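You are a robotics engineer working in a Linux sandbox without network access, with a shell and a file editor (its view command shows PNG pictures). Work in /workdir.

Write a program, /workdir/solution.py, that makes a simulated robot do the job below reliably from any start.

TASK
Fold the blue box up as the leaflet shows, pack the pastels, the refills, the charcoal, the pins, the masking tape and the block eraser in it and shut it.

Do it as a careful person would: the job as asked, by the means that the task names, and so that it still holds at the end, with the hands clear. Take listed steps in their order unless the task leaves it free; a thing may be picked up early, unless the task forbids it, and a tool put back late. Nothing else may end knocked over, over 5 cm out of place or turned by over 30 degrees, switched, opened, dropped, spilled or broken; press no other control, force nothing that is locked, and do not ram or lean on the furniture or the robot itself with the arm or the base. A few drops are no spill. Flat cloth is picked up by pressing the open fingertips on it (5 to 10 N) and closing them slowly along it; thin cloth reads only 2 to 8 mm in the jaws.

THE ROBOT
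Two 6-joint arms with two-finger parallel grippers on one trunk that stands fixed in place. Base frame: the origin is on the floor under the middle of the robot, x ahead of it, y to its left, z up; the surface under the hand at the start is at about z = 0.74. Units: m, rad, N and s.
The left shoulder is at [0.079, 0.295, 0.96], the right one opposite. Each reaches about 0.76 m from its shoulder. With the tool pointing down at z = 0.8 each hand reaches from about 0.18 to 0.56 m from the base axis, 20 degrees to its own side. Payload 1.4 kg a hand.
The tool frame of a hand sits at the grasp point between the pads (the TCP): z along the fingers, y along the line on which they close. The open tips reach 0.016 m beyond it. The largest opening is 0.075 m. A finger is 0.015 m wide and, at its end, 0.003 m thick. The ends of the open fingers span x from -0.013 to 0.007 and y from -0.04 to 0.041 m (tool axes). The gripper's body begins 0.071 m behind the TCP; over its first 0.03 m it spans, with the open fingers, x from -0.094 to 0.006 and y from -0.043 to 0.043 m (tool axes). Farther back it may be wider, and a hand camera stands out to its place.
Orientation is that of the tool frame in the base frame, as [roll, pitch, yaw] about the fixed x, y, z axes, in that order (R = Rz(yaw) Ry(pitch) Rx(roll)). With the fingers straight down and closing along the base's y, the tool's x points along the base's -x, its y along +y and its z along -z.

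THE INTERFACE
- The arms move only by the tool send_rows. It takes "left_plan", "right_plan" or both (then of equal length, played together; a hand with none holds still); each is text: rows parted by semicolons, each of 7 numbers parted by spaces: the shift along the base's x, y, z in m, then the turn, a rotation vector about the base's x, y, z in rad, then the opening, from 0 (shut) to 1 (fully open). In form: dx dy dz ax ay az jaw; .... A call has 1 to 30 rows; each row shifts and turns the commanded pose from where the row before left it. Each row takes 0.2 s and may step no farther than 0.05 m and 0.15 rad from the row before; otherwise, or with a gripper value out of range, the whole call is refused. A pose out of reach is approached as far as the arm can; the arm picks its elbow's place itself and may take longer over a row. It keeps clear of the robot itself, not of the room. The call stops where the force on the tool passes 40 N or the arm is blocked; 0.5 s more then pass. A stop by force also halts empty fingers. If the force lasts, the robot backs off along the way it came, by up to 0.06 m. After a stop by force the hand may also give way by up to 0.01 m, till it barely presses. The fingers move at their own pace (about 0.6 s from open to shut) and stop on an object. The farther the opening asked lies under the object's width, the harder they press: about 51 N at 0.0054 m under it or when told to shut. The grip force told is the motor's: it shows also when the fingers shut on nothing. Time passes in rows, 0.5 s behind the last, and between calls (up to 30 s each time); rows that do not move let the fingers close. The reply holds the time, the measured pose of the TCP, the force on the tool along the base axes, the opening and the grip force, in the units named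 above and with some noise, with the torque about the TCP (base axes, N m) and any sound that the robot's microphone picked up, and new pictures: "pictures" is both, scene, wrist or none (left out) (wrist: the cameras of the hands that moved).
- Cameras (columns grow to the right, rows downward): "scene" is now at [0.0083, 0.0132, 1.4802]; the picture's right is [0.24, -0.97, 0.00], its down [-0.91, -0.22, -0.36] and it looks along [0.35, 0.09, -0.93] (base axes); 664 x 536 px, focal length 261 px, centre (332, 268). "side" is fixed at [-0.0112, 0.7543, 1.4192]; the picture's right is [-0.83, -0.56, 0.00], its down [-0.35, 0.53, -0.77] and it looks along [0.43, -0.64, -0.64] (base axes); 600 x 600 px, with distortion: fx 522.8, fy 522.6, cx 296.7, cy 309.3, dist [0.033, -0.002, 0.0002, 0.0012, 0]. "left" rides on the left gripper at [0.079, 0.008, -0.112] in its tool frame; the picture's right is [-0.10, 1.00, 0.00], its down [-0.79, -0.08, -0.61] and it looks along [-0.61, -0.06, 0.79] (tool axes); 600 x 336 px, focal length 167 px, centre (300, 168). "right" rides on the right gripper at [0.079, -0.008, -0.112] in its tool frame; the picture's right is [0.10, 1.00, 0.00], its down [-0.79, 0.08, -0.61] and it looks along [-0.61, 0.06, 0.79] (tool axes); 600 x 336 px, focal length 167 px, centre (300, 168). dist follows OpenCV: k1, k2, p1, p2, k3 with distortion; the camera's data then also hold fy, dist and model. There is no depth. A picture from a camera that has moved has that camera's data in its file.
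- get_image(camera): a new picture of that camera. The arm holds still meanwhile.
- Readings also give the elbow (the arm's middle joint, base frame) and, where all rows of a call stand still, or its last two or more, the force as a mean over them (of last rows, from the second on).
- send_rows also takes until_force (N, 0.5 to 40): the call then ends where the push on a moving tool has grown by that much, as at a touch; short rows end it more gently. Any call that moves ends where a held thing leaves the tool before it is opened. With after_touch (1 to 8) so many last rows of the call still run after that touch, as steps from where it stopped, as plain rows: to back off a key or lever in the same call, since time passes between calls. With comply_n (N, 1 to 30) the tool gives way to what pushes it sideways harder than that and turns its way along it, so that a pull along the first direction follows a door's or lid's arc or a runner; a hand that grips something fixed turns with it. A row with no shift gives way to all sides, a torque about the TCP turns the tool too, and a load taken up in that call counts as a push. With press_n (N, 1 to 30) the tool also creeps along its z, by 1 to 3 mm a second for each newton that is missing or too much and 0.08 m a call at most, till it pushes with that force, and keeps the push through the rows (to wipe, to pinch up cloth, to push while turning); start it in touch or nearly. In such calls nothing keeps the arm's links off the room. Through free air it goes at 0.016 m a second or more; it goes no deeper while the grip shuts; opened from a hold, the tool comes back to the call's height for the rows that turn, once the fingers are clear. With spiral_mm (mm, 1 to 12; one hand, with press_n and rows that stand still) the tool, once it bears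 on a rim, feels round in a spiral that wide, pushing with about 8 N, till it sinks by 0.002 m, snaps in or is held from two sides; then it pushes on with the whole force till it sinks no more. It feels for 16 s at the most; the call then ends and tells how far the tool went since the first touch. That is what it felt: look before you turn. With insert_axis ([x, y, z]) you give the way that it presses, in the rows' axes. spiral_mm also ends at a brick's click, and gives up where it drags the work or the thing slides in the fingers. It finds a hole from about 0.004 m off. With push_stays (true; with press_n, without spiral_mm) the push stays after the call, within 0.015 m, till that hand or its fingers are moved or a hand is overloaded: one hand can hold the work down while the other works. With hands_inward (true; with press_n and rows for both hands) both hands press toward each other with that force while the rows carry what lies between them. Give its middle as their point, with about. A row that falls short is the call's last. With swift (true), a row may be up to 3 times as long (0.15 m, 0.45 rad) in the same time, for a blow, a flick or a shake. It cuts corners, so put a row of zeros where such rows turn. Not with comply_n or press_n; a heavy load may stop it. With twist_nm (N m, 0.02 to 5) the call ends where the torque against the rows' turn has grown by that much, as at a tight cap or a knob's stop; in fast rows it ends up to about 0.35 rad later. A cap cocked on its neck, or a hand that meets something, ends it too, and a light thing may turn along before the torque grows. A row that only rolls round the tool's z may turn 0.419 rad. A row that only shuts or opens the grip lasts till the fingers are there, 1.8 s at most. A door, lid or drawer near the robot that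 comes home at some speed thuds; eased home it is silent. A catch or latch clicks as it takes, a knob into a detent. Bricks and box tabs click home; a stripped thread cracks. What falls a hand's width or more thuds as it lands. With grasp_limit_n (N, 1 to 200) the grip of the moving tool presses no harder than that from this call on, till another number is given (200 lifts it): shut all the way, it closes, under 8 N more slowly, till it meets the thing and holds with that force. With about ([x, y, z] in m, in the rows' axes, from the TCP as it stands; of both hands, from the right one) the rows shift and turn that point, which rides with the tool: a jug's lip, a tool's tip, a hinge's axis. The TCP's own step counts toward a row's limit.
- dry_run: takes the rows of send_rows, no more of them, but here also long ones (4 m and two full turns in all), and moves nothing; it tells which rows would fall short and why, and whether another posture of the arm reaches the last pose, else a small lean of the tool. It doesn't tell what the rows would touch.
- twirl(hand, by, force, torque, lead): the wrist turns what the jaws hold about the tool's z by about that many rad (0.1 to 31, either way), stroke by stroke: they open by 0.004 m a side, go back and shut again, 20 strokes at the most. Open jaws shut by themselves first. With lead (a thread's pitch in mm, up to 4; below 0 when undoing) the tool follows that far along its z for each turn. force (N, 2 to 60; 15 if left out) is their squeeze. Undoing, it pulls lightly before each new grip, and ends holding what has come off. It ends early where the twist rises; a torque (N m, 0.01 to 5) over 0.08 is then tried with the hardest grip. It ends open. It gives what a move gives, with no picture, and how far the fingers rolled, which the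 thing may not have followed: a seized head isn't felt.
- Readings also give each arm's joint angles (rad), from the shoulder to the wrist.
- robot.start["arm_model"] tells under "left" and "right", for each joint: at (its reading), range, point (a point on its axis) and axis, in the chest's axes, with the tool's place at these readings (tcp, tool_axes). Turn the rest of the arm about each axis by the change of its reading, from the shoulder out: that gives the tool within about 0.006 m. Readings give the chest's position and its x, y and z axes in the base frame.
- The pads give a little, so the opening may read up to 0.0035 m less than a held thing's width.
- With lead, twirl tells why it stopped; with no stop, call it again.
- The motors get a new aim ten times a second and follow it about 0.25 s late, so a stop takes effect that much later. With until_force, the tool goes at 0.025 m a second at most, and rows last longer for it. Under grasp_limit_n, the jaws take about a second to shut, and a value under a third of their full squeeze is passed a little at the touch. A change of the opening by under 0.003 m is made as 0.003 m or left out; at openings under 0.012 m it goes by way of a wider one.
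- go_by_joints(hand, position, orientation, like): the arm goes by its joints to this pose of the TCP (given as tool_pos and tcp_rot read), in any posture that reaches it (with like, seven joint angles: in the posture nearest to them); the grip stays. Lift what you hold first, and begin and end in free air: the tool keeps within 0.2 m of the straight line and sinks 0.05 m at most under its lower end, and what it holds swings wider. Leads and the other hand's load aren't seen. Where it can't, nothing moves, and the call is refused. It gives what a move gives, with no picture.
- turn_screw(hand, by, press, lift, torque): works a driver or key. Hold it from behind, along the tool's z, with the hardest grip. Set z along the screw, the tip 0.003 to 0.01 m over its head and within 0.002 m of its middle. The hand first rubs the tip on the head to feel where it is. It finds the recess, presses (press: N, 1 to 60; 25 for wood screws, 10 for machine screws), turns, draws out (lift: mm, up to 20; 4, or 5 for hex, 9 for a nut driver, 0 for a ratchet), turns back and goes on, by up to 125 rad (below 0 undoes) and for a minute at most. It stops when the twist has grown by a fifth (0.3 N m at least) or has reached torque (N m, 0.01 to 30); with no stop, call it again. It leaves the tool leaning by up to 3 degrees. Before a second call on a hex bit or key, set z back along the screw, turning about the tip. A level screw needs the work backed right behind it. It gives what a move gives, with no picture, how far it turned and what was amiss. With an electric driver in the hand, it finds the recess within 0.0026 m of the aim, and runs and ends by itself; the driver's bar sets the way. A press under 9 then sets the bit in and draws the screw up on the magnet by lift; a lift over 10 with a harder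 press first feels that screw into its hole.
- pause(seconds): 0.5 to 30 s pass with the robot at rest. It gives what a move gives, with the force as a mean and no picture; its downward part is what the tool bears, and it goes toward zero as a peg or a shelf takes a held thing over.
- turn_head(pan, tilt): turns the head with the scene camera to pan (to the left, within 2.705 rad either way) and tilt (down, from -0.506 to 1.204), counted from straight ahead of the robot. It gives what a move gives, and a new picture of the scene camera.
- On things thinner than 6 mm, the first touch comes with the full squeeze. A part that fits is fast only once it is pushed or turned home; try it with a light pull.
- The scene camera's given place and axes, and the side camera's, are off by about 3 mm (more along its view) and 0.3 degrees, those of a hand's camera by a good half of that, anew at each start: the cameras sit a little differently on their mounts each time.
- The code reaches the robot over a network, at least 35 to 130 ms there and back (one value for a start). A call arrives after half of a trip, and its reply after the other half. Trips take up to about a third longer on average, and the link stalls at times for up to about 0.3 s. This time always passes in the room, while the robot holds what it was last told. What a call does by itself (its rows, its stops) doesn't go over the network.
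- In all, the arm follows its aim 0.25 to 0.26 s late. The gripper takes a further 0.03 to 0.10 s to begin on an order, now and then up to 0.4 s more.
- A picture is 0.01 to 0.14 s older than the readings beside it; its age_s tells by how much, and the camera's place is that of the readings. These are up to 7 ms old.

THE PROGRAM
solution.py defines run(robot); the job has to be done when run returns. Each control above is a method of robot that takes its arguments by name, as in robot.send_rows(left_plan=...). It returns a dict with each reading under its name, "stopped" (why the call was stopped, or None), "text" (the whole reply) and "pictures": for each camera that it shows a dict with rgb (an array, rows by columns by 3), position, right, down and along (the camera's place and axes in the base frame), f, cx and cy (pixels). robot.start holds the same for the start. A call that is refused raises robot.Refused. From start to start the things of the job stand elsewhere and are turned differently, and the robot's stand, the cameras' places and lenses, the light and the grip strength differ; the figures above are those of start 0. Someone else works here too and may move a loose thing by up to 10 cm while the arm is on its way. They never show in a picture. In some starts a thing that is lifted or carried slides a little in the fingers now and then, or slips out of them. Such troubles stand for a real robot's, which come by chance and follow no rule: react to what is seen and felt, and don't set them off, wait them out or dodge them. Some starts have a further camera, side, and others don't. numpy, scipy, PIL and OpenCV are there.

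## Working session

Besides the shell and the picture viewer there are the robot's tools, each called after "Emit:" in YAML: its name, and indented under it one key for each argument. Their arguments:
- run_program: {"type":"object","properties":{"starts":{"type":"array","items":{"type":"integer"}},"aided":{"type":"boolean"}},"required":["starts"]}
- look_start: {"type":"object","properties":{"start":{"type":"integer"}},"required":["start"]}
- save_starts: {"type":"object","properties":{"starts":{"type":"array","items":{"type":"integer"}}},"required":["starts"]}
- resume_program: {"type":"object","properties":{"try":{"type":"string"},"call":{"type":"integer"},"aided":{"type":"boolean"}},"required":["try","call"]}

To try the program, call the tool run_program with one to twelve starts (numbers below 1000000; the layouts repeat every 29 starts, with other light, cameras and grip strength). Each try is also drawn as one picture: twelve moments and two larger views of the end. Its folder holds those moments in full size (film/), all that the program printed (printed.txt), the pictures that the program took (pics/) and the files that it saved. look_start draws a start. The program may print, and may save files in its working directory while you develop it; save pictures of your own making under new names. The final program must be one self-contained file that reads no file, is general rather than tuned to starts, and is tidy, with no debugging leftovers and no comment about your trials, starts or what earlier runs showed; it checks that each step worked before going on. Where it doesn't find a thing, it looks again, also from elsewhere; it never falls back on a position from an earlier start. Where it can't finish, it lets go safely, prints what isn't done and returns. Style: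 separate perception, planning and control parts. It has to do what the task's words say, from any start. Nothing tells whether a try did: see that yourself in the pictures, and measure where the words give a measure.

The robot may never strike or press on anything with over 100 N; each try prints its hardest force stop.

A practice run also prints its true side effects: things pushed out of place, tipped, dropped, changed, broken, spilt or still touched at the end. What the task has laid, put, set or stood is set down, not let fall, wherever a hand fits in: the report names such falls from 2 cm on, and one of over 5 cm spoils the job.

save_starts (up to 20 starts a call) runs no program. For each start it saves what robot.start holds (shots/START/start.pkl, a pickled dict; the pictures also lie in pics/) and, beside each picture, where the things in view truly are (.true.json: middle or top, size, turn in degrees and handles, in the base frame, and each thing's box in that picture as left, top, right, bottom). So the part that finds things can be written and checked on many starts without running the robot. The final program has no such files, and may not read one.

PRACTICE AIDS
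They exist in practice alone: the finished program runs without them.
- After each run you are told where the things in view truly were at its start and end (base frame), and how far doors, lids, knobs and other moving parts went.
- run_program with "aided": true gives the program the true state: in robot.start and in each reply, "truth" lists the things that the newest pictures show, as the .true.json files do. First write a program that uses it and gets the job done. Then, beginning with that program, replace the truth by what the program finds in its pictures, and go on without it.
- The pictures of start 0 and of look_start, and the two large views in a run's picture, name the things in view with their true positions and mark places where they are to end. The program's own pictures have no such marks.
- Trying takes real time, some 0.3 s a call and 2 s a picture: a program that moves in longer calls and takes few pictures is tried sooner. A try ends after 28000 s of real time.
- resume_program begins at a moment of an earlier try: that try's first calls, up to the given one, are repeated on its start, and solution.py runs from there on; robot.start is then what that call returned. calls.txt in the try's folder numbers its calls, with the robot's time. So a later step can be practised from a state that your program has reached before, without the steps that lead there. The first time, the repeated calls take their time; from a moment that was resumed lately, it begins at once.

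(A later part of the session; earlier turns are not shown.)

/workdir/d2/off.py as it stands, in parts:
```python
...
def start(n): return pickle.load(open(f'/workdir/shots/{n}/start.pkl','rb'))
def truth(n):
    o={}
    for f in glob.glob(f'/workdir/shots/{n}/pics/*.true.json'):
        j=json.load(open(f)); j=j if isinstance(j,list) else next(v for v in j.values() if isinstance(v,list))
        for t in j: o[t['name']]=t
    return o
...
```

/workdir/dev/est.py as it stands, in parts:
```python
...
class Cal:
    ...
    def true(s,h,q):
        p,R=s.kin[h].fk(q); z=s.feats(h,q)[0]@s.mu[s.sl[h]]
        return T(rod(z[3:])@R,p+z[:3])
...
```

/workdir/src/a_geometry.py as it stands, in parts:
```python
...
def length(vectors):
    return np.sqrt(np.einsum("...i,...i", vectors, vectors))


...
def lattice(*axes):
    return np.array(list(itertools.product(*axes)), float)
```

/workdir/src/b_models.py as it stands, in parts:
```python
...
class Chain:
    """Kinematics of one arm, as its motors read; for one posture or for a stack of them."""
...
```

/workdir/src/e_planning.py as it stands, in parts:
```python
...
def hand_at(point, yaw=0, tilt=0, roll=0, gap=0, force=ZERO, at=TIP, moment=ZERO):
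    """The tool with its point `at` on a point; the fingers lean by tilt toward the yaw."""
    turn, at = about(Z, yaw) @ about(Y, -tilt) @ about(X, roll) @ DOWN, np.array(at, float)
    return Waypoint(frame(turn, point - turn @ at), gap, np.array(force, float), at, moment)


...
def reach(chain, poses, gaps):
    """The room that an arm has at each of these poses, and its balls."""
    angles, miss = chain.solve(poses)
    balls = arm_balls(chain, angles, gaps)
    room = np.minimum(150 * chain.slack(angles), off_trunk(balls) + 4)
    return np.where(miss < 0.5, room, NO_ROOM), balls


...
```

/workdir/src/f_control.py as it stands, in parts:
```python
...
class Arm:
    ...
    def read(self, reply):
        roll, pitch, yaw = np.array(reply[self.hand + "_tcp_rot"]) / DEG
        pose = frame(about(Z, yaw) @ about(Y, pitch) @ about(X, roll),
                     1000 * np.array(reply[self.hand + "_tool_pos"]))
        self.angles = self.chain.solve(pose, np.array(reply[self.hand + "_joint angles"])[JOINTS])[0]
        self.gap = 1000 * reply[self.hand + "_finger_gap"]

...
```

```bash
cd /workdir; sed -n 400,777p src/e_planning.py
```

```text
@dataclass
class LidLift(LidWay):
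    """Takes the flap and lifts the lid with the back wall, pulling the two into line."""

    def pose(self, back, down=21, gap=0, lift=0):
        rise = back - self.back
        flap = self.flap - min(0.5 * rise, 15)
        point = lid_point(back, self.lid, self.LID + min(0.3 * rise, 8) * (lift > 0), flap, down)
        return hand_at(np.r_[self.MIDDLE, point], 0, self.tilt, back + self.lid + flap - 90, gap,
                       np.r_[0, lift * direction(back + 90)])

    def keys(self):
        return [self.pose(self.back, 75, 30), self.pose(self.back), self.pose(25), self.pose(50),
                self.pose(24, 65, 30)]


@dataclass
class LidPush(LidWay):
    """Pushes the lifted lid up from below till the back wall stands."""

    def pose(self, back, off=0, push=0):
        slope = max(back, 48)
        point = (lid_point(back, self.lid, self.LID, out=CARD / 2) - 22 * direction(slope)
                 + off * direction(slope - 90))
        return hand_at(np.r_[self.MIDDLE, point], 0, self.tilt, -58, 0,
                       np.r_[0, push * direction(back + 90)], [0, -3, TIP[2]])

    def keys(self):
        return [self.pose(self.back, 30).shifted(0, 25, 45), self.pose(self.back, 30),
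                self.pose(60), self.pose(94), self.pose(48, 25).shifted(0, 30, 30)]


@dataclass
class LidClose(LidWay):
    """The left hand spans lid and back wall; the right one holds against it, then guides the flap."""
    ROLL, AJAR = 66, 68

    def spanning(self, back, lid, push=0, slant=0, off=12, out=0, brace=0):
        """The leading finger on the lid, the trailing one so far off the back wall."""
        lid = max(lid, self.lid)
        point = lid_point(back, lid, np.interp(lid, [30, 60], [48, 56]), out=CARD / 2 + out)
        trail = np.array([75.5 + off, 32]) - point
        if back < 90:
            gap, roll = min(OPEN, (point[1] - 36) / 0.92), self.ROLL
        elif length(trail) < OPEN:
            gap, roll = length(trail), min(self.ROLL, -heading(trail))
        else:
            gap, roll = OPEN, min(self.ROLL, np.arccos(min(trail[0] / OPEN, 1)) / DEG)
        force = np.r_[0, push * direction(90 + back + lid + slant)] - brace * Y
        at = [0, -gap / 2 - np.interp(back + lid + roll, [170, 185], [3, 0]), TIP[2]]
        return hand_at(np.r_[self.MIDDLE, point], 0, self.tilt, -roll, gap, force, at)

    def backstop(self, roll, push, off=0):
        return hand_at([self.MIDDLE, -75.5 - off, 30 + roll / 7], 0, self.tilt, roll, 30, push * Y,
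                       [TIP[0], -15, TIP[2]])

    def pointing(self, point, force=(0, 0)):
        return hand_at(np.r_[self.MIDDLE, point], 0, self.tilt, self.ROLL, 0, np.r_[0, force])

    def on_flap(self, lid, flap, push, down, out=2):
        return self.pointing(lid_point(90, lid, self.LID, flap, down, out), push * direction(180 + lid + flap))

    def start(self):
        return self.spanning(self.back, self.lid, out=15).shifted(0, 60, 40)

    def raising(self):
        """(left, right) waypoints till the lid leans over the box."""
        backs = np.linspace(min(self.back, 85), 90, 6)
        return [(self.spanning(back, 0, (back - backs[0]) / 20), self.holding(force=(hold, -8)))
                for back, hold in zip(backs, (0, 0, 0, 1, 1, 2))] + [
            (self.spanning(90, lid, push), self.holding(force=(hold, -8)))
            for lid, push, hold in ((12, 4, 3), (22, 6, 4), (30, 6.5, 4))]

    def handing_over(self):
        return [(self.spanning(90, 30, 6.5), self.holding(force=(4, 0)))] + [
            (self.spanning(90, lid, 6.5), self.backstop(roll, 4))
            for lid, roll in ((30, 10), (33, 25), (36, 40), (38, 55))]

    def lowering(self):
        return [(self.spanning(90, lid, push, slant, off), self.backstop(55, hold))
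                for lid, push, slant, off, hold in ((45, 6.5, 3, 10, 3), (52, 6, 6, 7, 2),
                                                    (60, 5, 8, 6, 1.5), (self.AJAR, 4.5, 10, 5, 1))]

    def withdrawing(self):
        return [self.backstop(55, 0, 6), self.backstop(55, 0, 35), self.pointing((-120, 86))]

    def ready(self):
        return self.spanning(90, self.AJAR, 4.5, 10, 1), self.on_flap(self.AJAR, self.flap, 0, 24, 15)

    def tucking(self):
        stages = [(self.AJAR, push, flap, bend, down) for push, flap, bend, down in zip(
            (4, 3, 3, 3.5), np.linspace(self.flap, 110, 4), (0, 1.5, 3.5, 5.5), (28, 26, 24, 22))]
        stages += [(72, 5, 108, 5.5, 21), (77, 5, 106, 6, 18)]
        return [(self.spanning(90, lid, push, 10, 1, brace=0.88 * bend), self.on_flap(lid, flap, bend, down))
                for lid, push, flap, bend, down in stages]

    def pressing(self):
        return [(self.spanning(90, 81, 5, 5, 1, brace=4), self.on_flap(81, 100, 5, 12)),
                (self.spanning(90, 84, 5, 0, 1), self.pointing((-85, 62))),
                (self.spanning(90, 90, 9, 0, 1), self.pointing((-95, 70)))]

    def _pairs(self):
        return ([(self.start(), self.holding(HOVER + 12, 35))] + self.raising()[::4] + self.handing_over()[2::2]
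                + [(self.lowering()[-1][0], right) for right in self.withdrawing()]
                + self.tucking()[3::2] + self.pressing()[::2])

    def keys(self):
        return [left for left, _ in self._pairs()]

    def partner_keys(self):
        return [right for _, right in self._pairs()]


def lid_ways(kind, angles, tilts):
    return [kind("left", abs(tilt - tilts[0]) / 2, angles["back"], angles["lid"], angles["flap"], tilt)
            for tilt in tilts]


def pinches(name, angle):
    stride = PANELS[name].width / 4 if name in SIDES else 15
    return [Pinch(hand, 2 * abs(k) + 44 - roll, name, angle, k * stride, sense, roll)
            for hand in HANDS for k in (0, -1, 1) for sense in (1, -1) for roll in (44, 37)]


def sweeps(name, angle, peak):
    stride = PANELS[name].width / 4 if name in SIDES else 15
    return [Sweep(hand, abs(k) + tilt / 10, name, angle, k * stride, sense, tilt, peak)
            for hand in HANDS for k in (0, -1, 1) for sense in (1, -1) for tilt in (0, 12, 25)]


def ear_turns(name, angles, peak):
    angle, wall = angles[name], angles[PANELS[name].parent]
    return [EarTurn(hand, lead / 8, name, angle, wall, max(angle, 0) + lead, peak)
            for hand in HANDS for lead in range(0, 49, 8)]


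def cracks(angles):
    return [Crack(hand, tilt / 2, angles, tilt) for hand in HANDS for tilt in (0, 10)]


def tucks():
    return [Tuck(hand, abs(tilt - 10) / 4, tilt) for hand in HANDS for tilt in (10, 0, 20)]


def wall_presses(offset):
    return [WallPress(hand, tilt / 2, offset, tilt) for hand in HANDS for tilt in (0, 10)]


def grips_to_slide(box):
    names = [side for side in SIDES if box.angles[side] > 72] + ["front"] * is_locked(box.angles)
    if not names:
        return [Drag("left", abs(offset + 30) / 20, offset, -box.yaw / 2) for offset in (-60, -30, 0, 30)]
    return [WallGrip(hand, abs(offset) / 20 + tilt / 10 + 3 * (name in SIDES), name, offset, sense, tilt)
            for name in names for hand in HANDS for offset in (0, -35, 35) for sense in (1, -1)
            for tilt in (0, 15)]


def is_locked(angles):
    """Only its tabs keep the front wall upright."""
    return bool(angles["front"] > 83)


# ---- room ----------------------------------------------------------------------------

AMPLE = 20          # clearance beyond which more is no better
NO_ROOM = -99.0


def slabs(shapes):
    """The panels that stand off the table in any of these shapes: (frames, centres, half sizes)."""
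    found = []
    for angles in shapes:
        for name, fold in panel_frames(angles).items():
            if fold[2, 2] < 0.98 or fold[2, 3] > 6 or name == "flap":
                corners = np.array(PANELS[name].outline)
                found.append((invert(fold), np.r_[corners.min(0) + corners.max(0), CARD] / 2,
                              np.r_[np.ptp(corners, axis=0), CARD] / 2))
    return found


def off_card(points, found, radii=0):
    return np.min([(length(np.maximum(abs(apply(fold, points) - centre) - half, 0)) - radii).min(-1)
                   for fold, centre, half in found], axis=0)


def off_trunk(balls):
    """From the platform that carries the arms."""
    return (length(np.maximum(balls[..., [0, 2]] - (170, 868), 0)) - RADII).min(-1)


def apart(balls, others):
    squares = ((balls ** 2).sum(-1)[..., None] + (others ** 2).sum(-1)[..., None, :]
               - 2 * balls @ others.swapaxes(-1, -2))
    return (np.sqrt(abs(squares)) - RADII - RADII[:, None]).min((-1, -2))


def reach(chain, poses, gaps):
    """The room that an arm has at each of these poses, and its balls."""
    angles, miss = chain.solve(poses)
    balls = arm_balls(chain, angles, gaps)
    room = np.minimum(150 * chain.slack(angles), off_trunk(balls) + 4)
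    return np.where(miss < 0.5, room, NO_ROOM), balls


def poses_of(waypoints):
    return np.array([w.pose for w in waypoints]), np.array([w.gap for w in waypoints], float)


@dataclass
class Plan:
    score: float = NO_ROOM
    room: float = NO_ROOM
    box: Box = None             # where the box has to lie
    way: Way = None
    hold: Waypoint = None       # of the other hand, which presses the box on the table
    grip: Way = None            # by which the box is slid there


class Planner:
    """Chooses where the box lies, which hand does what, and how the arms get there."""
    STATION = np.array([375, -75, 0])

    def __init__(self, belief, ground):
        self.chains = {hand: belief.true_chain(hand) for hand in HANDS}
        self.box, self.ground = belief.box, ground

    def arrange(self, ways, shapes=(), spots=(), press=0, moves=0):
        """The best of these ways, with a hold on one of the spots if there are any.

        The more often the box has been moved for it, the less room will do.
        """
        best = self._best([self.box], [None], [0], ways, shapes, spots, press)
        if best.room >= (12, 7, 3, NO_ROOM)[moves]:
            return best
        moved = self._best(*self._places(), ways, shapes, spots, press)
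        return max(best, moved, key=lambda plan: plan.score)

    def _best(self, boxes, grips, costs, ways, shapes, spots, press):
        best = Plan()
        if not boxes:
            return best
        places = np.array([box.pose for box in boxes])
        rooms, balls = zip(*(self._room_of(way, places) for way in ways))
        rooms = np.minimum(rooms, AMPLE)
        charges = np.add.outer([way.cost for way in ways], costs)
        holds = self._holds(spots, press, shapes) if len(spots) else None
        reached = {}
        for flat in np.argsort(charges - rooms, axis=None)[:400]:
            w, p = np.unravel_index(flat, rooms.shape)
            room, hold, charge = rooms[w, p], None, charges[w, p]
            if room - charge <= best.score:
                break
            if holds:
                key = (OTHER[ways[w].hand], p)
                if key not in reached:
                    reached[key] = self._reach_holds(key[0], places[p], holds, shapes)
                own, own_balls, index = reached[key]
                if not len(index):
                    continue
                own = np.minimum(own, apart(own_balls[:, None], balls[w][p]).min(1) - 6).clip(None, room)
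                choice = np.argmax(own - holds[1][index])
                room, hold, charge = own[choice], holds[0][index[choice]], charge + holds[1][index[choice]]
            if room - charge > best.score:
                best = Plan(room - charge, room, boxes[p], ways[w], hold, grips[p])
        return best

    def _room_of(self, way, places):
        poses, gaps = poses_of(way.keys())
        room, balls = reach(self.chains[way.hand], places[:, None] @ poses, gaps)
        if way.partner_keys():
            others, other_gaps = poses_of(way.partner_keys())
            other, other_balls = reach(self.chains[OTHER[way.hand]], places[:, None] @ others, other_gaps)
            room = np.min([room, other, apart(balls, other_balls) - 6], axis=0)
        room = room.min(1)
        points = np.vstack([apply(pose, finger_points(gap, side, (0, 20)))
                            for pose, gap in zip(poses, gaps) for side in (1, -1)])
        for low, spare in ((points[points[:, 2] < 8], 8), (points[points[:, 2] < 26], 24)):
            room = np.minimum(room, self.ground.room(apply(places, low)).min(1, initial=AMPLE) + spare)
        footing, brinks = (apply(places, points)[..., 0] - self.ground.edge
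                           for points in (way.footing(), way.brinks()))
        return np.c_[room, 1.5 * np.c_[footing, abs(brinks)] - 6].min(1), balls

    @staticmethod
    def _holds(spots, press, shapes):
        """Waypoints that press on the spots, what each costs, and its room among the panels."""
        choices = lattice(range(len(spots)), range(-140, 141, 20), (0, 12, 22, 32, 42))
        holds = [hand_at(np.r_[spots[int(k)], CARD], yaw, tilt, 0, 15, -press * Z, TIP_CORNER)
                 for k, yaw, tilt in choices]
        room = 2 * off_card(apply(poses_of(holds)[0], hand_points(15)), slabs(shapes)) + 4
        keep = room > 8
        return list(itertools.compress(holds, keep)), (choices @ [0.4, 0, 0.05])[keep], room[keep]

    def _reach_holds(self, hand, place, holds, shapes):
        poses = poses_of(holds[0])[0]
        room, balls = reach(self.chains[hand], place @ poses, 15)
        index = np.flatnonzero((room > 4) & (apply(place @ poses, TIP)[:, 0] > self.ground.edge + 15))
        if not len(index):
            return room[index], balls[index], index
        above = reach(self.chains[hand], frame(origin=HOVER * Z) @ place @ poses[index], 15)[0]
        links = off_card(apply(invert(place), balls[index, 8:]), slabs(shapes), RADII[8:])
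        return np.min([room[index], holds[2][index], above + 6, 2 * links + 4], axis=0), balls[index], index

    def _places(self):
        """Where the box can be slid to: the boxes, the grips for it, and what each costs."""
        here = np.array([self.box.x, self.box.y, self.box.yaw])
        places = lattice(range(335, 476, 10), range(-195, 76, 15), range(-40, 41, 8))
        places = places[places[:, 0] > self.ground.edge + 65]
        outline = mark_places(self.box.placed(0, 0, 0), np.arange(0, len(MARK_PANEL), 3))[0] - TABLE * Z
        outline = outline[outline[:, 2] < 24]
        least = min(10, self.ground.room(apply(self.box.pose, outline)).min())
        tight = np.zeros(len(places))
        for share in (1, 0.5, 0.25, 0.75, 0.12):
            poses = np.array([self.box.placed(*(here + share * (place - here))).pose for place in places])
            points = apply(poses.reshape(-1, 4, 4), outline)
            tight = np.maximum(tight, (10 if share == 1 else least) - self.ground.room(points).min(1))
            keep = (tight < 10) & (points[..., 0].max(1) < self.ground.limit + 5)
            places, tight = places[keep], tight[keep]
        boxes = [self.box.placed(*place) for place in places]
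        poses = np.array([box.pose for box in [self.box] + boxes])
        grips = [grip for grip in grips_to_slide(self.box) if self._room_of(grip, poses[:1])[0][0] > 4]
        if not grips or not boxes:
            return [], [], []
        rooms = np.array([self._room_of(grip, poses)[0] for grip in grips])
        rooms = np.minimum(rooms[:, 1:], rooms[:, :1]).clip(None, AMPLE)
        choice = (rooms - [[grip.cost] for grip in grips]).argmax(0)
        costs = 3 + 1.2 * tight + length((places - self.STATION) * [1, 1, 3]) / 25
        good = np.flatnonzero(rooms[choice, np.arange(len(boxes))] > 4)
        return [boxes[k] for k in good], [grips[choice[k]] for k in good], costs[good]

    def route(self, hand, postures, goal, gap):
        """Joint angles by way of which an arm gets to a goal through free air."""
        chain, start = self.chains[hand], postures[hand][0]
        other = arm_balls(self.chains[OTHER[hand]], *postures[OTHER[hand]])
        found, body = slabs([self.box.angles]), hand_points(max(gap, postures[hand][1]))
        to_box, parked = invert(self.box.pose), chain.solve(PARKED[hand].pose)[0]

        def room(angles):
            points, balls = apply(to_box @ chain.forward(angles)[0], body), arm_balls(chain, angles, gap)
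            return np.min([off_card(points, found), off_card(apply(to_box, balls[:, 8:]), found, RADII[8:]),
                           points[..., 2].min(-1) - 25, off_trunk(balls), apart(balls, other),
                           200 * chain.slack(angles) + 5])

        def raised(angles, by):
            return chain.solve(frame(origin=by * Z) @ chain.forward(angles)[0], angles)[0]

        def worth(nodes):
            path = np.vstack([np.linspace(a, b, 14) for a, b in zip([start] + nodes, nodes)])
            return min(room(path) + 2, room(np.array([start, goal])), AMPLE) - len(nodes)

        lifts = [([], [])] + [([raised(start, by)], [raised(goal, by)]) for by in (50, 110)]
        return max((up + via + down + [goal] for via in ([], [parked]) for up, down in lifts), key=worth)

    def lookouts(self, names, cameras):
        """For each hand that can: (worth, hand, waypoint) from which the creases' angles show best."""
        columns = [3 + CREASES.index(name) for name in names]
        carried = np.flatnonzero(CARRIED[MARK_PANEL][:, np.array(columns) - 3].any(1))
        target = mark_places(self.box, carried)[0].mean(0)
        found, to_box, results = slabs([self.box.angles]), invert(self.box.pose), []
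        for hand, (camera, free) in cameras.items():
            chain = self.chains[hand]
            choices = lattice((-50, -25, 0, 25, 50), (0, 20, 40), (45, 85))
            points = [hand_at(target, chain.bearing(target) + turn, tilt, gap=OPEN, at=(12, 0, TIP[2] + off))
                      for turn, tilt, off in choices]
            points = [w.shifted(z=max(0, TABLE + HOVER - apply(w.pose, TIP)[2])) for w in points]
            poses = poses_of(points)[0]
            usable = ((reach(chain, poses, OPEN)[0] > 12)
                      & (off_card(apply(to_box @ poses, hand_points(OPEN)), found) > 20))
            ranked = []
            for waypoint in itertools.compress(points, usable):
                seeing = replace(camera, pose=waypoint.pose @ camera.pose)
                marks = visible_marks(seeing, free, self.box)
                slopes = mark_slopes(seeing, self.box, marks.index, marks.normal)[2][:, columns]
                ranked.append((np.log((slopes ** 2).sum(0) + 0.01).mean(), hand, waypoint))
            results += [max(ranked, key=lambda entry: entry[0])] if ranked else []
        return sorted(results, key=lambda entry: -entry[0])
```

```bash
cd /workdir; cat src/k_job.py; sed -n 1,75p src/h_skills.py; cat d2/hooks.py | head -120
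```

```text
# ======================================================================================
# The job
# ======================================================================================

def attempt(cell, ranges, skill, *arguments):
    """Try a skill; then, with the hands off, see how the creases that it moves have come to rest."""
    ran_through = True
    try:
        skill(cell, *arguments)
        cell.unhold()
    except Trouble as trouble:
        ran_through = False
        cell.let_go()
        if isinstance(trouble, Lost):
            cell.find_box(ranges=ranges)
    try:
        cell.measure(ranges)
    except Trouble:
        cell.let_go()
    return ran_through


def lift_panel(cell, name, enough=12):
    for _ in range(7):
        if cell.box.angles[name] >= enough:
            return True
        attempt(cell, {name: (0, 48, 8)}, pinch_up, name)
    return cell.box.angles[name] >= 0.75 * enough


def raise_panel(cell, name, peak, seconds, wanted, enough):
    """Bend a panel so far that it comes to rest at about the wanted angle."""
    for _ in range(4):
        if not lift_panel(cell, name):
            return False
        attempt(cell, {name: (0, 110, 10)}, sweep_over, name, peak, seconds)
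        angle = cell.box.angles[name]
        if angle >= enough:
            return True
        if angle > wanted - 25:
            peak = min(peak + (wanted - angle) / 0.6, 166)
    return cell.box.angles[name] >= enough - 6


def fold_ear(cell, name, peak, wanted, enough):
    for _ in range(5):
        attempt(cell, {name: (-10, 110, 10)}, turn_ear, name, peak)
        angle = cell.box.angles[name]
        if angle >= enough:
            return True
        if angle > wanted - 25:
            peak = min(peak + (wanted - angle) / 0.6, 170)
    return angle >= enough - 4


def lock_front_wall(cell):
    ranges = dict(zip(STRIP, [(0, 90, 15), (9, 81, 36), (8, 98, 18)]))
    for _ in range(5):
        if not is_raised(strip_angles(cell)):
            lift_panel(cell, "inner", 17)
        if attempt(cell, ranges, crack_strip):
            attempt(cell, ranges, tuck_strip)
        if is_locked(cell.box.angles):
            break
    else:
        return False
    cell.belief.expect_angles(dict(zip(STRIP, (89.5, 80, 99))), 1)
    for offset in (0, -45, 45):
        if cell.rig.clicks < 2:
            attempt(cell, {"front": (30, 90, 15)}, press_wall_top, offset)
    return is_locked(cell.box.angles)


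def raise_back_wall(cell):
    ranges = {"back": (0, 60, 10), "lid": (0, 30, 15)}
    for _ in range(6):
        attempt(cell, ranges, lift_lid if cell.box.angles["back"] < 15 else push_lid_up)
        if cell.box.angles["back"] >= 33:
            return True
    return False


def shut_box(cell):
    ranges = {"back": (30, 90, 15), "lid": (0, 96, 12)}
    for _ in range(5):
        attempt(cell, ranges, close_lid)
        if cell.box.angles["back"] + cell.box.angles["lid"] > 172:
            return True
    return False


STEPS = [
    *((f"raise the {side} side wall", raise_panel, side, 149, 5, 87, 83) for side in SIDES),
    ("lift the inner wall", lift_panel, "inner", 17),
    *((f"turn in the {side} front ear", fold_ear, f"{side} front ear", 146, 84, 74) for side in SIDES),
    *((f"turn in the {side} back ear", fold_ear, f"{side} back ear", 157, 91, 87) for side in SIDES),
    ("lock the front wall", lock_front_wall),
    *((f"fold the {side} lid wing", raise_panel, f"{side} wing", 152, 5, 89, 85) for side in SIDES),
    ("fold the lid flap", raise_panel, "flap", 136, 0, 66, 56),
    ("raise the back wall", raise_back_wall),
    ("shut the lid", shut_box)]


def run(robot):
    cell, left = Workcell(robot), list(STEPS)
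    try:
        cell.get_ready()
        while left and left[0][1](cell, *left[0][2:]):
            del left[0]
        cell.park(*HANDS)
    except (Trouble, Unfinished) as reason:
        print("Stopped:", reason)
        cell.let_go()
    print("Not done: " + "; ".join(step[0] for step in left) if left else "The box is packed and shut.")
# ======================================================================================
# Skills
# ======================================================================================

def drag(cell, grip, goal):
    """Draw the flat blank over the table."""
    cell.travel({hand: above.on(cell.box) for hand, above in zip(HANDS, grip.pair(HOVER))})
    cell.look("left")
    for hand, pressing in zip(HANDS, grip.pair()):
        cell.place(hand, pressing.shifted(z=7))
        cell.touch(hand, pressing)
    cell.go_both([grip.pair(press=6)], step=4)
    paths = {}
    for hand, pressing in zip(HANDS, grip.pair(press=6)):
        start, end = pressing.on(cell.box), pressing.on(goal)
        way = apply(end.pose, TIP) - apply(start.pose, TIP)
        force = start.force + 3.5 * way / max(length(way), 1)
        paths[hand] = [pressing.on(cell.box.toward(goal, share))._replace(force=force)
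                       for share in (0.02, 0.5, 1)] + [end, end.shifted(z=12)]
    cell.rig.move(paths, step=12)
    cell.belief.expect_place((goal.x, goal.y, goal.yaw), 10)
    cell.go_both([grip.pair(HOVER + 20)], dwell=1)
    cell.look("left", reaches=(24, 14, 7, 3))


def slide(cell, grip, goal):
    """Move the box over the table by one of its walls."""
    hand = grip.hand
    cell.approach(hand, grip.pose(HOVER, 48))
    cell.place(hand, grip.pose(gap=48))
    if cell.shut(hand, grip.pose(), 25) > 14:
        raise Trouble("the wall is not between the fingers")
    path = [grip.pose().shifted(z=3).on(cell.box.toward(goal, share)) for share in np.linspace(0, 1, 6)]
    cell.rig.move({hand: path + [grip.pose().on(goal)]}, step=14, turn=0.05, dwell=1)
    cell.belief.expect_place((goal.x, goal.y, goal.yaw), 5)
    cell.release(hand, grip.pose(gap=40), grip.pose(HOVER + 15, 40))
    cell.look(hand)


def prepare(cell, ways, shapes=(), spots=(), press=23):
    """Choose a way, slide the box if there is no room for any, and hold it down."""
    spots = [spot for spot in spots if spot[1] > -60 or cell.box.angles["front"] < 10]
    for moves in range(4):
        plan = cell.planner.arrange(ways, shapes, spots, press, moves)
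        if not plan.grip:
            break
        (drag if isinstance(plan.grip, Drag) else slide)(cell, plan.grip, plan.box)
    if plan.room < 0:
        raise Trouble("the arms have no room for it")
    if plan.hold:
        cell.hold_down(OTHER[plan.way.hand], plan.hold)
    return plan.way


def shapes_with(cell, *changes):
    return [cell.box.angles] + [cell.box.folded(change).angles for change in changes]


def pinch_up(cell, name):
    way = prepare(cell, pinches(name, max(cell.box.angles[name], 0)))
    hand = way.hand
    cell.approach(hand, way.above())
    cell.place(hand, way.lowered(16), way.lowered(9))
    cell.touch(hand, way.lowered(CARD))
    cell.go(hand, way.lowered(CARD, way.PRESS), step=4)
    gap = cell.shut(hand, way.shut(), 15)
    inset = way.inset(cell.tool(hand), gap)
    cell.go(hand, *way.rolling(inset, gap), turn=0.14)
    cell.go(hand, *way.leaving(inset, gap), sudden=True, grasp_limit_n=200)
    cell.belief.expect_angles({name: 15}, 8)


def sweep_over(cell, name, peak, seconds):
    if name in SIDES:
        spots = lattice((0, -40, 40), (50, -50, 0, 100, -100, 150))


# ---- development hooks
import pickle as _pk, time as _tm, traceback as _tb
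_TN={'near':'left side','far':'right side','front':'front wall','top':'wall top','inner':'inner wall','back':'back wall','lid':'lid','flap':'lid flap'}
for _n,_m in(('near','left'),('far','right')): _TN.update({_n+' front ear':_m+' front ear',_n+' back ear':_m+' back ear',_n+' wing':_m+' lid wing'})
_S=dict(n=0,t=0,truth={},log=[],seen={},line=[],cell=None)
def _ab(n): return ''.join(w[0] for w in n.split()) if ' ' in n else n[:3]
def _say(*a):
    with open('trace.txt','a') as f: print('#%d'%_S['n'],*a,file=f)
_call=Rig.call
def call(s,control,**a):
    r=_call(s,control,**a); _S['n']+=1; _S['t']=r.get('time_s',_S['t']); _S['F']={h:r[h+'_ft_force'] for h in HANDS} if 'left_ft_force' in r else _S.get('F')
    if r.get('truth'): _S['truth']={t['name']:t for t in r['truth']}
    if r.get('heard'): _say('HEARD',r['heard'])
    if r.get('stopped'): _say('STOP',_where(),r['stopped'][:100])
    if any('out of reach' in k for k in r): _say('SHORT',_where(),[(k,r[k]) for k in r if 'out of reach' in k],len(str(a.get('left_plan') or a.get('right_plan')).split(';')),'rows; apart %.0f'%apart(*(arm_balls(s.belief.chains[h],*s.postures()[h]) for h in HANDS)),[s.arms[h].angles.round(3).tolist() for h in HANDS])
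    return r
Rig.call=call
def _where():
    fr=[f for f in _tb.extract_stack() if f.name in _SK]; return '%s:%d'%(fr[-1].name,fr[-1].lineno) if fr else ''
_SK='drag slide pinch_up sweep_over turn_ear crack_strip tuck_strip press_wall_top hold_front_wall lift_lid push_lid_up close_lid prepare measure get_ready let_go unhold fetch stow pack'.split()
def _tru(n): return _S['truth'].get('blue box '+_TN[n],{}).get('now')
def _cmp(cell,names):
    b=cell.box; t=_S['truth'].get('blue box'); o='box %.0f,%.0f,%.0f'%(b.x,b.y,b.yaw)
    if t: o+=' (err %.1f,%.1f,%.1f%s)'%(b.x-t['centre'][0]*1e3,b.y-t['centre'][1]*1e3,wrap(b.yaw-t['yaw'],180),' tilt %d'%t['tilt'] if t.get('tilt') else '')
    for n in CREASES:
        x=_tru(n)
        if n in names or x is not None and abs(x-b.angles[n])>5: o+=' %s%s=%.0f'%('' if n in names else '!',_ab(n),b.angles[n])+('' if x is None else '/%.0f'%x)
    return o
_view=Workcell.view
def view(s,name):
    pic=s.rig.call('get_image',camera=name)['pictures'][name]; v=View(name,pic,s.belief,s.rig.postures()); v.rec=dict(name=name,pic=pic,post=s.rig.postures(),n=_S['n'],truth=_S['truth'],tag=_where(),mean=s.belief.mean.copy()); _S['log'].append(v.rec); return v
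Workcell.view=view
_obs=Workcell.observe
def observe(s,views,**o):
    pre=(s.belief.mean.copy(),s.belief.cover.astype(np.float64)); fit=_obs(s,views,**o); R=o.get('ranges') or {}
    views[-1].rec.update(pre=pre,opts=o,count=len(views),fit=fit.values,post_mean=s.belief.mean.copy())
    _say('  see',_where(),'+'.join(v.name[0] for v in views),'%d/%d'%(fit.found.sum(),len(fit.found)),_cmp(s,R),' '.join('s%.2f'%fit.support(n) for n in R)); return fit
Workcell.observe=observe
_arr=Planner.arrange
def arrange(s,ways,*a,**k):
    p=_arr(s,ways,*a,**k); w=p.way
    _say(type(ways[0]).__name__,getattr(ways[0],'name',''),'room %.0f'%p.room,w and ' '.join('%s=%s'%(k,v if k=='hand' else round(float(v))) for k,v in vars(w).items() if k in('hand','offset','sense','tilt','first','roll','peak')),'' if not p.hold else 'hold %.0f,%.0f'%tuple(apply(p.hold.pose,TIP_CORNER)[:2]),'' if not p.grip else '-> %.0f,%.0f,%.0f by %s'%(p.box.x,p.box.y,p.box.yaw,type(p.grip).__name__)); return p
Planner.arrange=arrange
def _dump(o):
    if type(o).__name__ in('Workcell','Rig','Arm','Chain','Belief','Ground','Camera','Box','Spot','Item'): return('@',type(o).__name__,_dump({k:v for k,v in o.__dict__.items() if k!='robot'}))
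    if type(o).__name__=='Waypoint': return('@w',tuple(o))
    if isinstance(o,dict): return{k:_dump(v) for k,v in o.items()}
    if type(o) in(list,tuple): return type(o)(_dump(v) for v in o)
    return o
def _load(o):
    if isinstance(o,tuple) and o and isinstance(o[0],str) and o[0]=='@w': return Waypoint(*o[1])
    if isinstance(o,tuple) and o and isinstance(o[0],str) and o[0]=='@': x=object.__new__(globals()[o[1]]); x.__dict__.update(_load(o[2])); return x
    if isinstance(o,dict): return{k:_load(v) for k,v in o.items()}
    if type(o) in(list,tuple): return type(o)(_load(v) for v in o)
    return o
_STATES={}
def _mark(cell): _STATES[_S['n']]=_pk.dumps((_S['step'],_dump(cell)))
_att=attempt
def attempt(cell,ranges,skill,*a):
    _mark(cell); n0=_S['n']
    def wrapped(cell,*a):
        try: skill(cell,*a)
        except Trouble as e: _say('TROUBLE',type(e).__name__,str(e)[:80]); _S['line'].append('[%s %s]'%(type(e).__name__,str(e)[:60])); raise
    r=_att(cell,ranges,wrapped,*a)
    _say('=> @%d'%n0,skill.__name__,a,_cmp(cell,ranges))
    _S['line'].append(skill.__name__[:2]+':'+','.join('%.0f'%cell.box.angles[n]+('' if _tru(n) is None or abs(_tru(n)-cell.box.angles[n])<3 else '/%.0f'%_tru(n)) for n in ranges))
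    if AID: cell.belief.expect_angles({n:_tru(n) for n in CREASES if _tru(n) is not None and abs(_tru(n)-cell.box.angles[n])>4},1.5)
    return r
_go=Rig.move
def move(s,paths,**o):
    try: _go(s,paths,**o)
    finally:
        w=_where(); cell=_S['cell']; F=_S['F']
        if w.split(':')[0] in WATCH:
            for cam in CAMS:
                cam={'w':list(paths)[0],'o':OTHER[list(paths)[0]]}.get(cam,cam); _S['log'].append(dict(name=cam,pic=s.call('get_image',camera=cam)['pictures'][cam],n=_S['n'],truth=_S['truth'],tag=w,watch=1))
            t=_S['truth']; b=t.get('blue box'); to=invert(cell.box.pose); out=''
            for h in paths:
                a=s.arms[h]; out+=' |%s '%h[0]+' '.join('%.0f,%.0f,%.1f'%tuple(apply(to@s.tool(h),[-1.5,k*a.gap/2,16.5])) for k in((1,-1) if a.gap>2 else (0,)))+' g%.1f'%a.gap+' F%.0f,%.0f,%.0f'%tuple(F[h])
            if b: out+=' |box %.0f,%.0f,%.0f y%.0f t%.0f'%(*np.array(b['centre'])*1e3,b['yaw'],b.get('tilt',0))
            ch={n:_tru(n) for n in CREASES if _tru(n) is not None and abs(_tru(n)-_S['seen'].get(n,0))>0.9}; _S['seen'].update(ch)
            _say('    ',w,out,' '.join('%s=%.0f'%(_ab(n),x) for n,x in ch.items()))
Rig.move=move
_ls=Arm.learn_sag
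def learn_sag(s,t):
    _S.setdefault('sag',[]).append((s.hand,_S['n'],_where(),s.angles.copy(),s.commanded.copy(),s.expected.copy(),s.aimed.copy(),s.sag.copy(),s.wanted.copy(),s.wrench.copy())); _ls(s,t)
Arm.learn_sag=learn_sag
AID=False; WATCH=(); CAMS=('w',); RESUME=None; UNTIL=99; SKIP=()
def run(robot):
    t0=_tm.process_time(); first=0
    try:
        if RESUME:
            first,d=_pk.loads(_pk.load(open('/workdir/runs/%s/states.pkl'%RESUME[0],'rb'))[RESUME[1]]); cell=_S['cell']=_load(d); cell.rig.robot=robot; _S['n']=RESUME[1]
            for h in HANDS: cell.rig.arms[h].chain=cell.belief.chains[h]
            cell.rig.belief=cell.belief
            if len(RESUME)>2: first=RESUME[2]
        else: cell=_S['cell']=Workcell(robot); cell.get_ready()
        for k,st in enumerate(STEPS):
            if k<first or k>UNTIL or k in SKIP: continue
            _S['step']=k; _say('STEP',k,st[0]); _S['line'].append('| %d@%d'%(k,_S['n'])); _mark(cell)
            if not st[1](cell,*st[2:]): _S['line'].append('FAILED'); break
        else: _S['step']=min(UNTIL,k)+1; _mark(cell); _S['line'].append('| END@%d'%_S['n'])
        cell.park(*HANDS)
    except (Trouble,Unfinished) as e: _S['line'].append('STOPPED %r'%e); cell.let_go()
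    except Exception: print(_tb.format_exc()[-900:])
    finally:
        print(' '.join(_S['line']),'t=%.0f cpu=%.0f'%(_S['t'],_tm.process_time()-t0)); _pk.dump(_STATES,open('states.pkl','wb')); _pk.dump(_S['log'],open('log.pkl','wb')); _pk.dump(_S.get('sag'),open('sag.pkl','wb'))
_abt=Belief.absorb_touch
def absorb_touch(s,hand,angles,at,height):
    a=apply(s.tool_pose(hand,angles),at)[2]-height; _abt(s,hand,angles,at,height); _say('  touch',_where(),hand[0],'%.1f -> %.1f'%(a,apply(s.tool_pose(hand,angles),at)[2]-height),'mount',s.mean[s.PARTS[hand]][-6:-3].round(1),'F %.0f'%_S['F'][hand][2])
Belief.absorb_touch=absorb_touch
```

```bash
cd /workdir; cat d2/off.py; ls shots/0 shots/0/pics; python3 - <<'E'
import json
t=json.load(open('/workdir/shots/0/pics/000_scene.true.json'))
for x in (t if isinstance(t,list) else t['things']):
    if 'blue box ' not in x['name']: print(x)
E
```

```text
import glob,json,pickle,sys,time,os
for _f in sorted(glob.glob('/workdir/src/[a-z]_*.py')): exec(compile(open(_f).read(),_f,'exec'))
np.set_printoptions(precision=2,suppress=True,linewidth=200)
def start(n): return pickle.load(open(f'/workdir/shots/{n}/start.pkl','rb'))
def truth(n):
    o={}
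    for f in glob.glob(f'/workdir/shots/{n}/pics/*.true.json'):
        j=json.load(open(f)); j=j if isinstance(j,list) else next(v for v in j.values() if isinstance(v,list))
        for t in j: o[t['name']]=t
    return o
def start_view(n,cam='scene'):
    st=start(n); ch={h:Chain(st,h) for h in HANDS}; b=Belief(ch)
    post={h:(np.array(st[h+'_joint angles'])[JOINTS],75) for h in HANDS}
    return View(cam,st['pictures'][cam],b,post),b
def sheet(ims,cols,path='/workdir/tmp/a.png'):
    ims=list(ims)
    while len(ims)%cols: ims.append(0*ims[0])
    cv2.imwrite(path,np.vstack([np.hstack(ims[i:i+cols]) for i in range(0,len(ims),cols)]))
shots/0:
pics
start.pkl

shots/0/pics:
000_left.json
000_left.png
000_left.true.json
000_right.json
000_right.png
000_right.true.json
000_scene.json
000_scene.png
000_scene.true.json
000_side.json
000_side.png
000_side.true.json
{'name': 'blue box', 'centre': [0.448, -0.008, 0.741], 'size': [0.193, 0.148, 0.003], 'yaw': 14.0, 'tilt': 0, 'foot_top_z': [0.74, 0.743], 'box': [345, 204, 395, 257]}
{'name': 'pastels', 'centre': [0.371, 0.411, 0.753], 'size': [0.072, 0.04, 0.017], 'yaw': -77.0, 'tilt': 0, 'foot_top_z': [0.745, 0.762], 'box': [222, 214, 248, 228]}
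{'name': 'refills', 'centre': [0.54, -0.273, 0.753], 'size': [0.07, 0.02, 0.016], 'yaw': 94.0, 'tilt': 0, 'foot_top_z': [0.745, 0.761], 'box': [444, 215, 469, 226]}
{'name': 'charcoal', 'centre': [0.455, 0.424, 0.753], 'size': [0.068, 0.028, 0.016], 'yaw': -87.0, 'tilt': 0, 'foot_top_z': [0.745, 0.761], 'box': [229, 192, 253, 205]}
{'name': 'pins', 'centre': [0.455, -0.273, 0.753], 'size': [0.04, 0.04, 0.017], 'yaw': 84.0, 'tilt': 0, 'foot_top_z': [0.745, 0.762], 'box': [447, 237, 462, 250]}
{'name': 'masking tape', 'centre': [0.539, 0.437, 0.754], 'size': [0.041, 0.041, 0.018], 'yaw': -78.0, 'tilt': 0, 'foot_top_z': [0.745, 0.763], 'box': [239, 171, 250, 184]}
{'name': 'block eraser', 'centre': [0.37, -0.273, 0.753], 'size': [0.052, 0.022, 0.016], 'yaw': 93.0, 'tilt': 0, 'foot_top_z': [0.745, 0.761], 'box': [443, 263, 462, 274]}
{'name': 'cork pad', 'centre': [0.455, -0.273, 0.742], 'size': [0.116, 0.26, 0.005], 'yaw': 90.0, 'tilt': 0, 'foot_top_z': [0.74, 0.745], 'box': [430, 207, 474, 288]}
```

```bash
cd /workdir; ls runs | tail -20; ls runs/075_start14 | head; ls runs/075_start14/pics | head -5; ls runs/075_start14/pics | grep scene
```

```text
069_start0
069_start1
069_start2
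070_start2
071_start0
071_start1
071_start2
071_start4
072_start2
073_start2
074_start4
075_start12
075_start14
075_start15
075_start25
076_start12
077_start12
078_start12
079_start12
080_start12
calls.txt
film
film.png
log.pkl
pics
printed.txt
sag.pkl
solution.py
states.pkl
trace.txt
000_left.json
000_left.png
000_right.json
000_right.png
000_scene.json
000_scene.json
000_scene.png
002_scene.json
002_scene.png
003_scene.json
003_scene.png
```

```bash
cd /workdir; export OMP_NUM_THREADS=1 OPENBLAS_NUM_THREADS=1; cat > tmp/t1.py <<'E'
exec(open('/workdir/d2/off.py').read())
names=['pastels','refills','charcoal','pins','masking tape','block eraser']
for n in range(29):
    T=truth(n); st=start(n); out=[]
    for nm in names:
        t=T.get(nm)
        if not t: out.append('%-22s'%'-'); continue
        c=np.array(t['centre'])*1000; hand='left' if c[1]>0 else 'right'; ch=Chain(st,hand)
        rnd=nm in('pins','masking tape')
        ch_=lattice((0,180) if not rnd else range(0,360,30),range(-30,41,5),range(-30,31,3))
        if rnd: ch_=ch_[ch_[:,2]==0]
        P=np.array([hand_at(np.r_[c[:2],749],t['yaw']+y,ti,ro).pose for y,ti,ro in ch_])
        room=reach(ch,P,50)[0]; ok=room>8
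        cost=abs(ch_[:,1])*0.3+abs(ch_[:,2]); cost[~ok]=1e3; k=cost.argmin()
        out.append('%3.0f,%4.0f d%3.0f t%3.0f r%3.0f%s'%(c[0],c[1],length(c[:2]-ch.points[0][:2]),ch_[k,1],ch_[k,2],' ' if ok.any() else '!'))
    print('%2d'%n,'|'.join(out))
E
python3 tmp/t1.py
```

```text
 0 371, 411 d330 t  0 r  0 |540,-273 d481 t  0 r  0 |455, 424 d414 t  0 r  0 |455,-273 d396 t  0 r  0 |539, 437 d498 t  0 r  0 |370,-273 d311 t  0 r  0 
 1 514, 290 d454 t  0 r  0 |359,-353 d303 t  0 r  0 |429, 293 d369 t  0 r  0 |344,-437 d315 t  0 r  0 |344, 295 d284 t  0 r  0 |329,-520 d347 t  0 r  0 
 2 520, 209 d469 t  0 r  0 |479,-407 d432 t  0 r  0 |435, 207 d386 t  0 r  0 |481,-492 d463 t  0 r  0 |350, 204 d305 t  0 r  0 |484,-577 d506 t  5 r  0 
 3 402, 311 d342 t  0 r  0 |380,-385 d331 t  0 r  0 |484, 291 d424 t  0 r  0 |465,-378 d413 t  0 r  0 |567, 271 d508 t  0 r  0 |550,-371 d495 t  0 r  0 
 4 333, 230 d282 t  0 r  0 |463,-474 d439 t  0 r  0 |417, 222 d365 t  0 r  0 |548,-472 d517 t  0 r  0 |502, 214 d450 t  0 r  0 |633,-470 d598 t-20 r -9 
 5 598, 316 d538 t  0 r -6 |484,-518 d477 t  0 r  0 |513, 318 d453 t  0 r  0 |444,-443 d410 t  0 r  0 |428, 320 d369 t  0 r  0 |404,-368 d351 t  0 r  0 
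 6 505, 389 d454 t  0 r  0 |486,-366 d431 t  0 r  0 |421, 402 d375 t  0 r  0 |410,-328 d351 t  0 r  0 |337, 416 d300 t  0 r  0 |333,-291 d273 t  0 r  0 
 7 578, 291 d518 t  0 r  0 |314,-414 d278 t  0 r  0 |498, 317 d438 t  0 r  0 |399,-411 d357 t  0 r  0 |417, 343 d359 t  0 r  0 |484,-408 d437 t  0 r  0 
 8 442, 316 d382 t  0 r  0 |335,-362 d282 t  0 r  0 |523, 342 d465 t  0 r  0 |419,-366 d365 t  0 r  0 |603, 368 d547 t 15 r  0 |504,-370 d449 t  0 r  0 
 9 444, 441 d409 t  0 r  0 |426,-267 d367 t  0 r  0 |529, 440 d490 t  0 r  0 |511,-261 d453 t  0 r  0 |614, 439 d571 t 25 r  0 |596,-254 d538 t  5 r -3 
10 362, 369 d310 t  0 r  0 |410,-303 d350 t  0 r  0 |441, 400 d394 t  0 r  0 |495,-307 d435 t  0 r  0 |520, 431 d478 t  0 r  0 |580,-311 d520 t  0 r  0 
11 335, 273 d276 t  0 r  0 |307,-390 d263 t  0 r  0 |420, 265 d362 t  0 r  0 |392,-380 d342 t  0 r  0 |504, 256 d446 t  0 r  0 |476,-370 d422 t  0 r  0 
12 398, 354 d342 t  0 r  0 |422,-255 d365 t  0 r  0 |483, 359 d427 t  0 r  0 |439,-338 d381 t  0 r  0 |568, 364 d512 t  0 r  0 |456,-421 d414 t  0 r  0 
13 472, 266 d413 t  0 r  0 |271,-377 d225 t  0 r  0 |387, 266 d329 t  0 r  0 |356,-379 d306 t  0 r  0 |302, 265 d245 t  0 r  0 |441,-381 d389 t  0 r  0 
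14 650, 409 d600 t  0 r 18 |379,-250 d323 t  0 r  0 |565, 409 d517 t  0 r  0 |464,-258 d406 t  0 r  0 |480, 410 d434 t  0 r  0 |549,-266 d490 t  0 r  0 
15 296, 383 d250 t  0 r  0 |513,-319 d453 t  0 r  0 |381, 378 d330 t  0 r  0 |597,-304 d537 t  0 r  0 |466, 373 d413 t  0 r  0 |681,-289 d621 t  0 r-21 
16 431, 383 d380 t  0 r  0 |592,-382 d538 t  0 r -6 |516, 386 d464 t  0 r  0 |509,-364 d453 t  0 r  0 |601, 389 d548 t -5 r  0 |427,-345 d370 t  0 r  0 
17 414, 355 d358 t  0 r  0 |405,-332 d346 t  0 r  0 |499, 342 d441 t  0 r  0 |343,-391 d297 t  0 r  0 |583, 330 d524 t  0 r  0 |281,-450 d267 t  0 r  0 
18 379, 394 d333 t  0 r  0 |408,-298 d348 t  0 r  0 |464, 396 d415 t  0 r  0 |492,-285 d432 t  0 r  0 |549, 398 d499 t  0 r  0 |576,-272 d517 t  0 r  0 
19 467, 422 d425 t  0 r  0 |438,-275 d379 t  0 r  0 |552, 418 d506 t  0 r  0 |519,-251 d461 t  0 r  0 |637, 414 d588 t 25 r  0 |601,-227 d546 t -5 r -3 
20 450, 408 d405 t  0 r  0 |430,-321 d371 t  0 r  0 |366, 394 d320 t  0 r  0 |348,-295 d288 t  0 r  0 |282, 380 d236 t  0 r  0 |267,-270 d209 t  0 r  0 
21 340, 435 d311 t  0 r  0 |597,-295 d537 t  5 r -3 |418, 401 d372 t  0 r  0 |512,-291 d452 t  0 r  0 |496, 366 d441 t  0 r  0 |427,-287 d367 t  0 r  0 
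22 509, 404 d461 t  0 r  0 |446,-318 d386 t  0 r  0 |588, 373 d533 t 15 r  0 |531,-312 d471 t  0 r  0 |667, 341 d608 t 30 r  0 |616,-306 d556 t -5 r -6 
23 297, 326 d238 t  0 r  0 |337,-394 d292 t  0 r  0 |382, 326 d323 t  0 r  0 |421,-408 d377 t  0 r  0 |467, 327 d408 t  0 r  0 |505,-422 d461 t  0 r  0 
24 437, 319 d377 t  0 r  0 |508,-483 d484 t  0 r  0 |521, 328 d462 t  0 r  0 |442,-430 d403 t  0 r  0 |606, 338 d547 t -5 r  0 |375,-377 d324 t  0 r  0 
25 511, 247 d454 t  0 r  0 |317,-465 d306 t  0 r  0 |594, 228 d539 t  0 r  3 |400,-487 d388 t  0 r  0 |677, 209 d624 t 35 r  0 |482,-508 d471 t  0 r  0 
26 433, 326 d374 t  0 r  0 |447,-374 d394 t  0 r  0 |348, 323 d289 t  0 r  0 |528,-400 d479 t  0 r  0 |263, 320 d204 t  0 r  0 |608,-427 d563 t  0 r  9 
27 503, 459 d471 t  0 r  0 |351,-376 d301 t  0 r  0 |576, 414 d528 t 15 r  0 |362,-291 d302 t  0 r  0 |648, 370 d592 t 25 r  0 |374,-207 d327 t  0 r  0 
28 330, 211 d284 t  0 r  0 |343,-480 d335 t  0 r  0 |407, 248 d351 t  0 r  0 |423,-452 d394 t  0 r  0 |483, 285 d423 t  0 r  0 |503,-424 d460 t  0 r  0 
```

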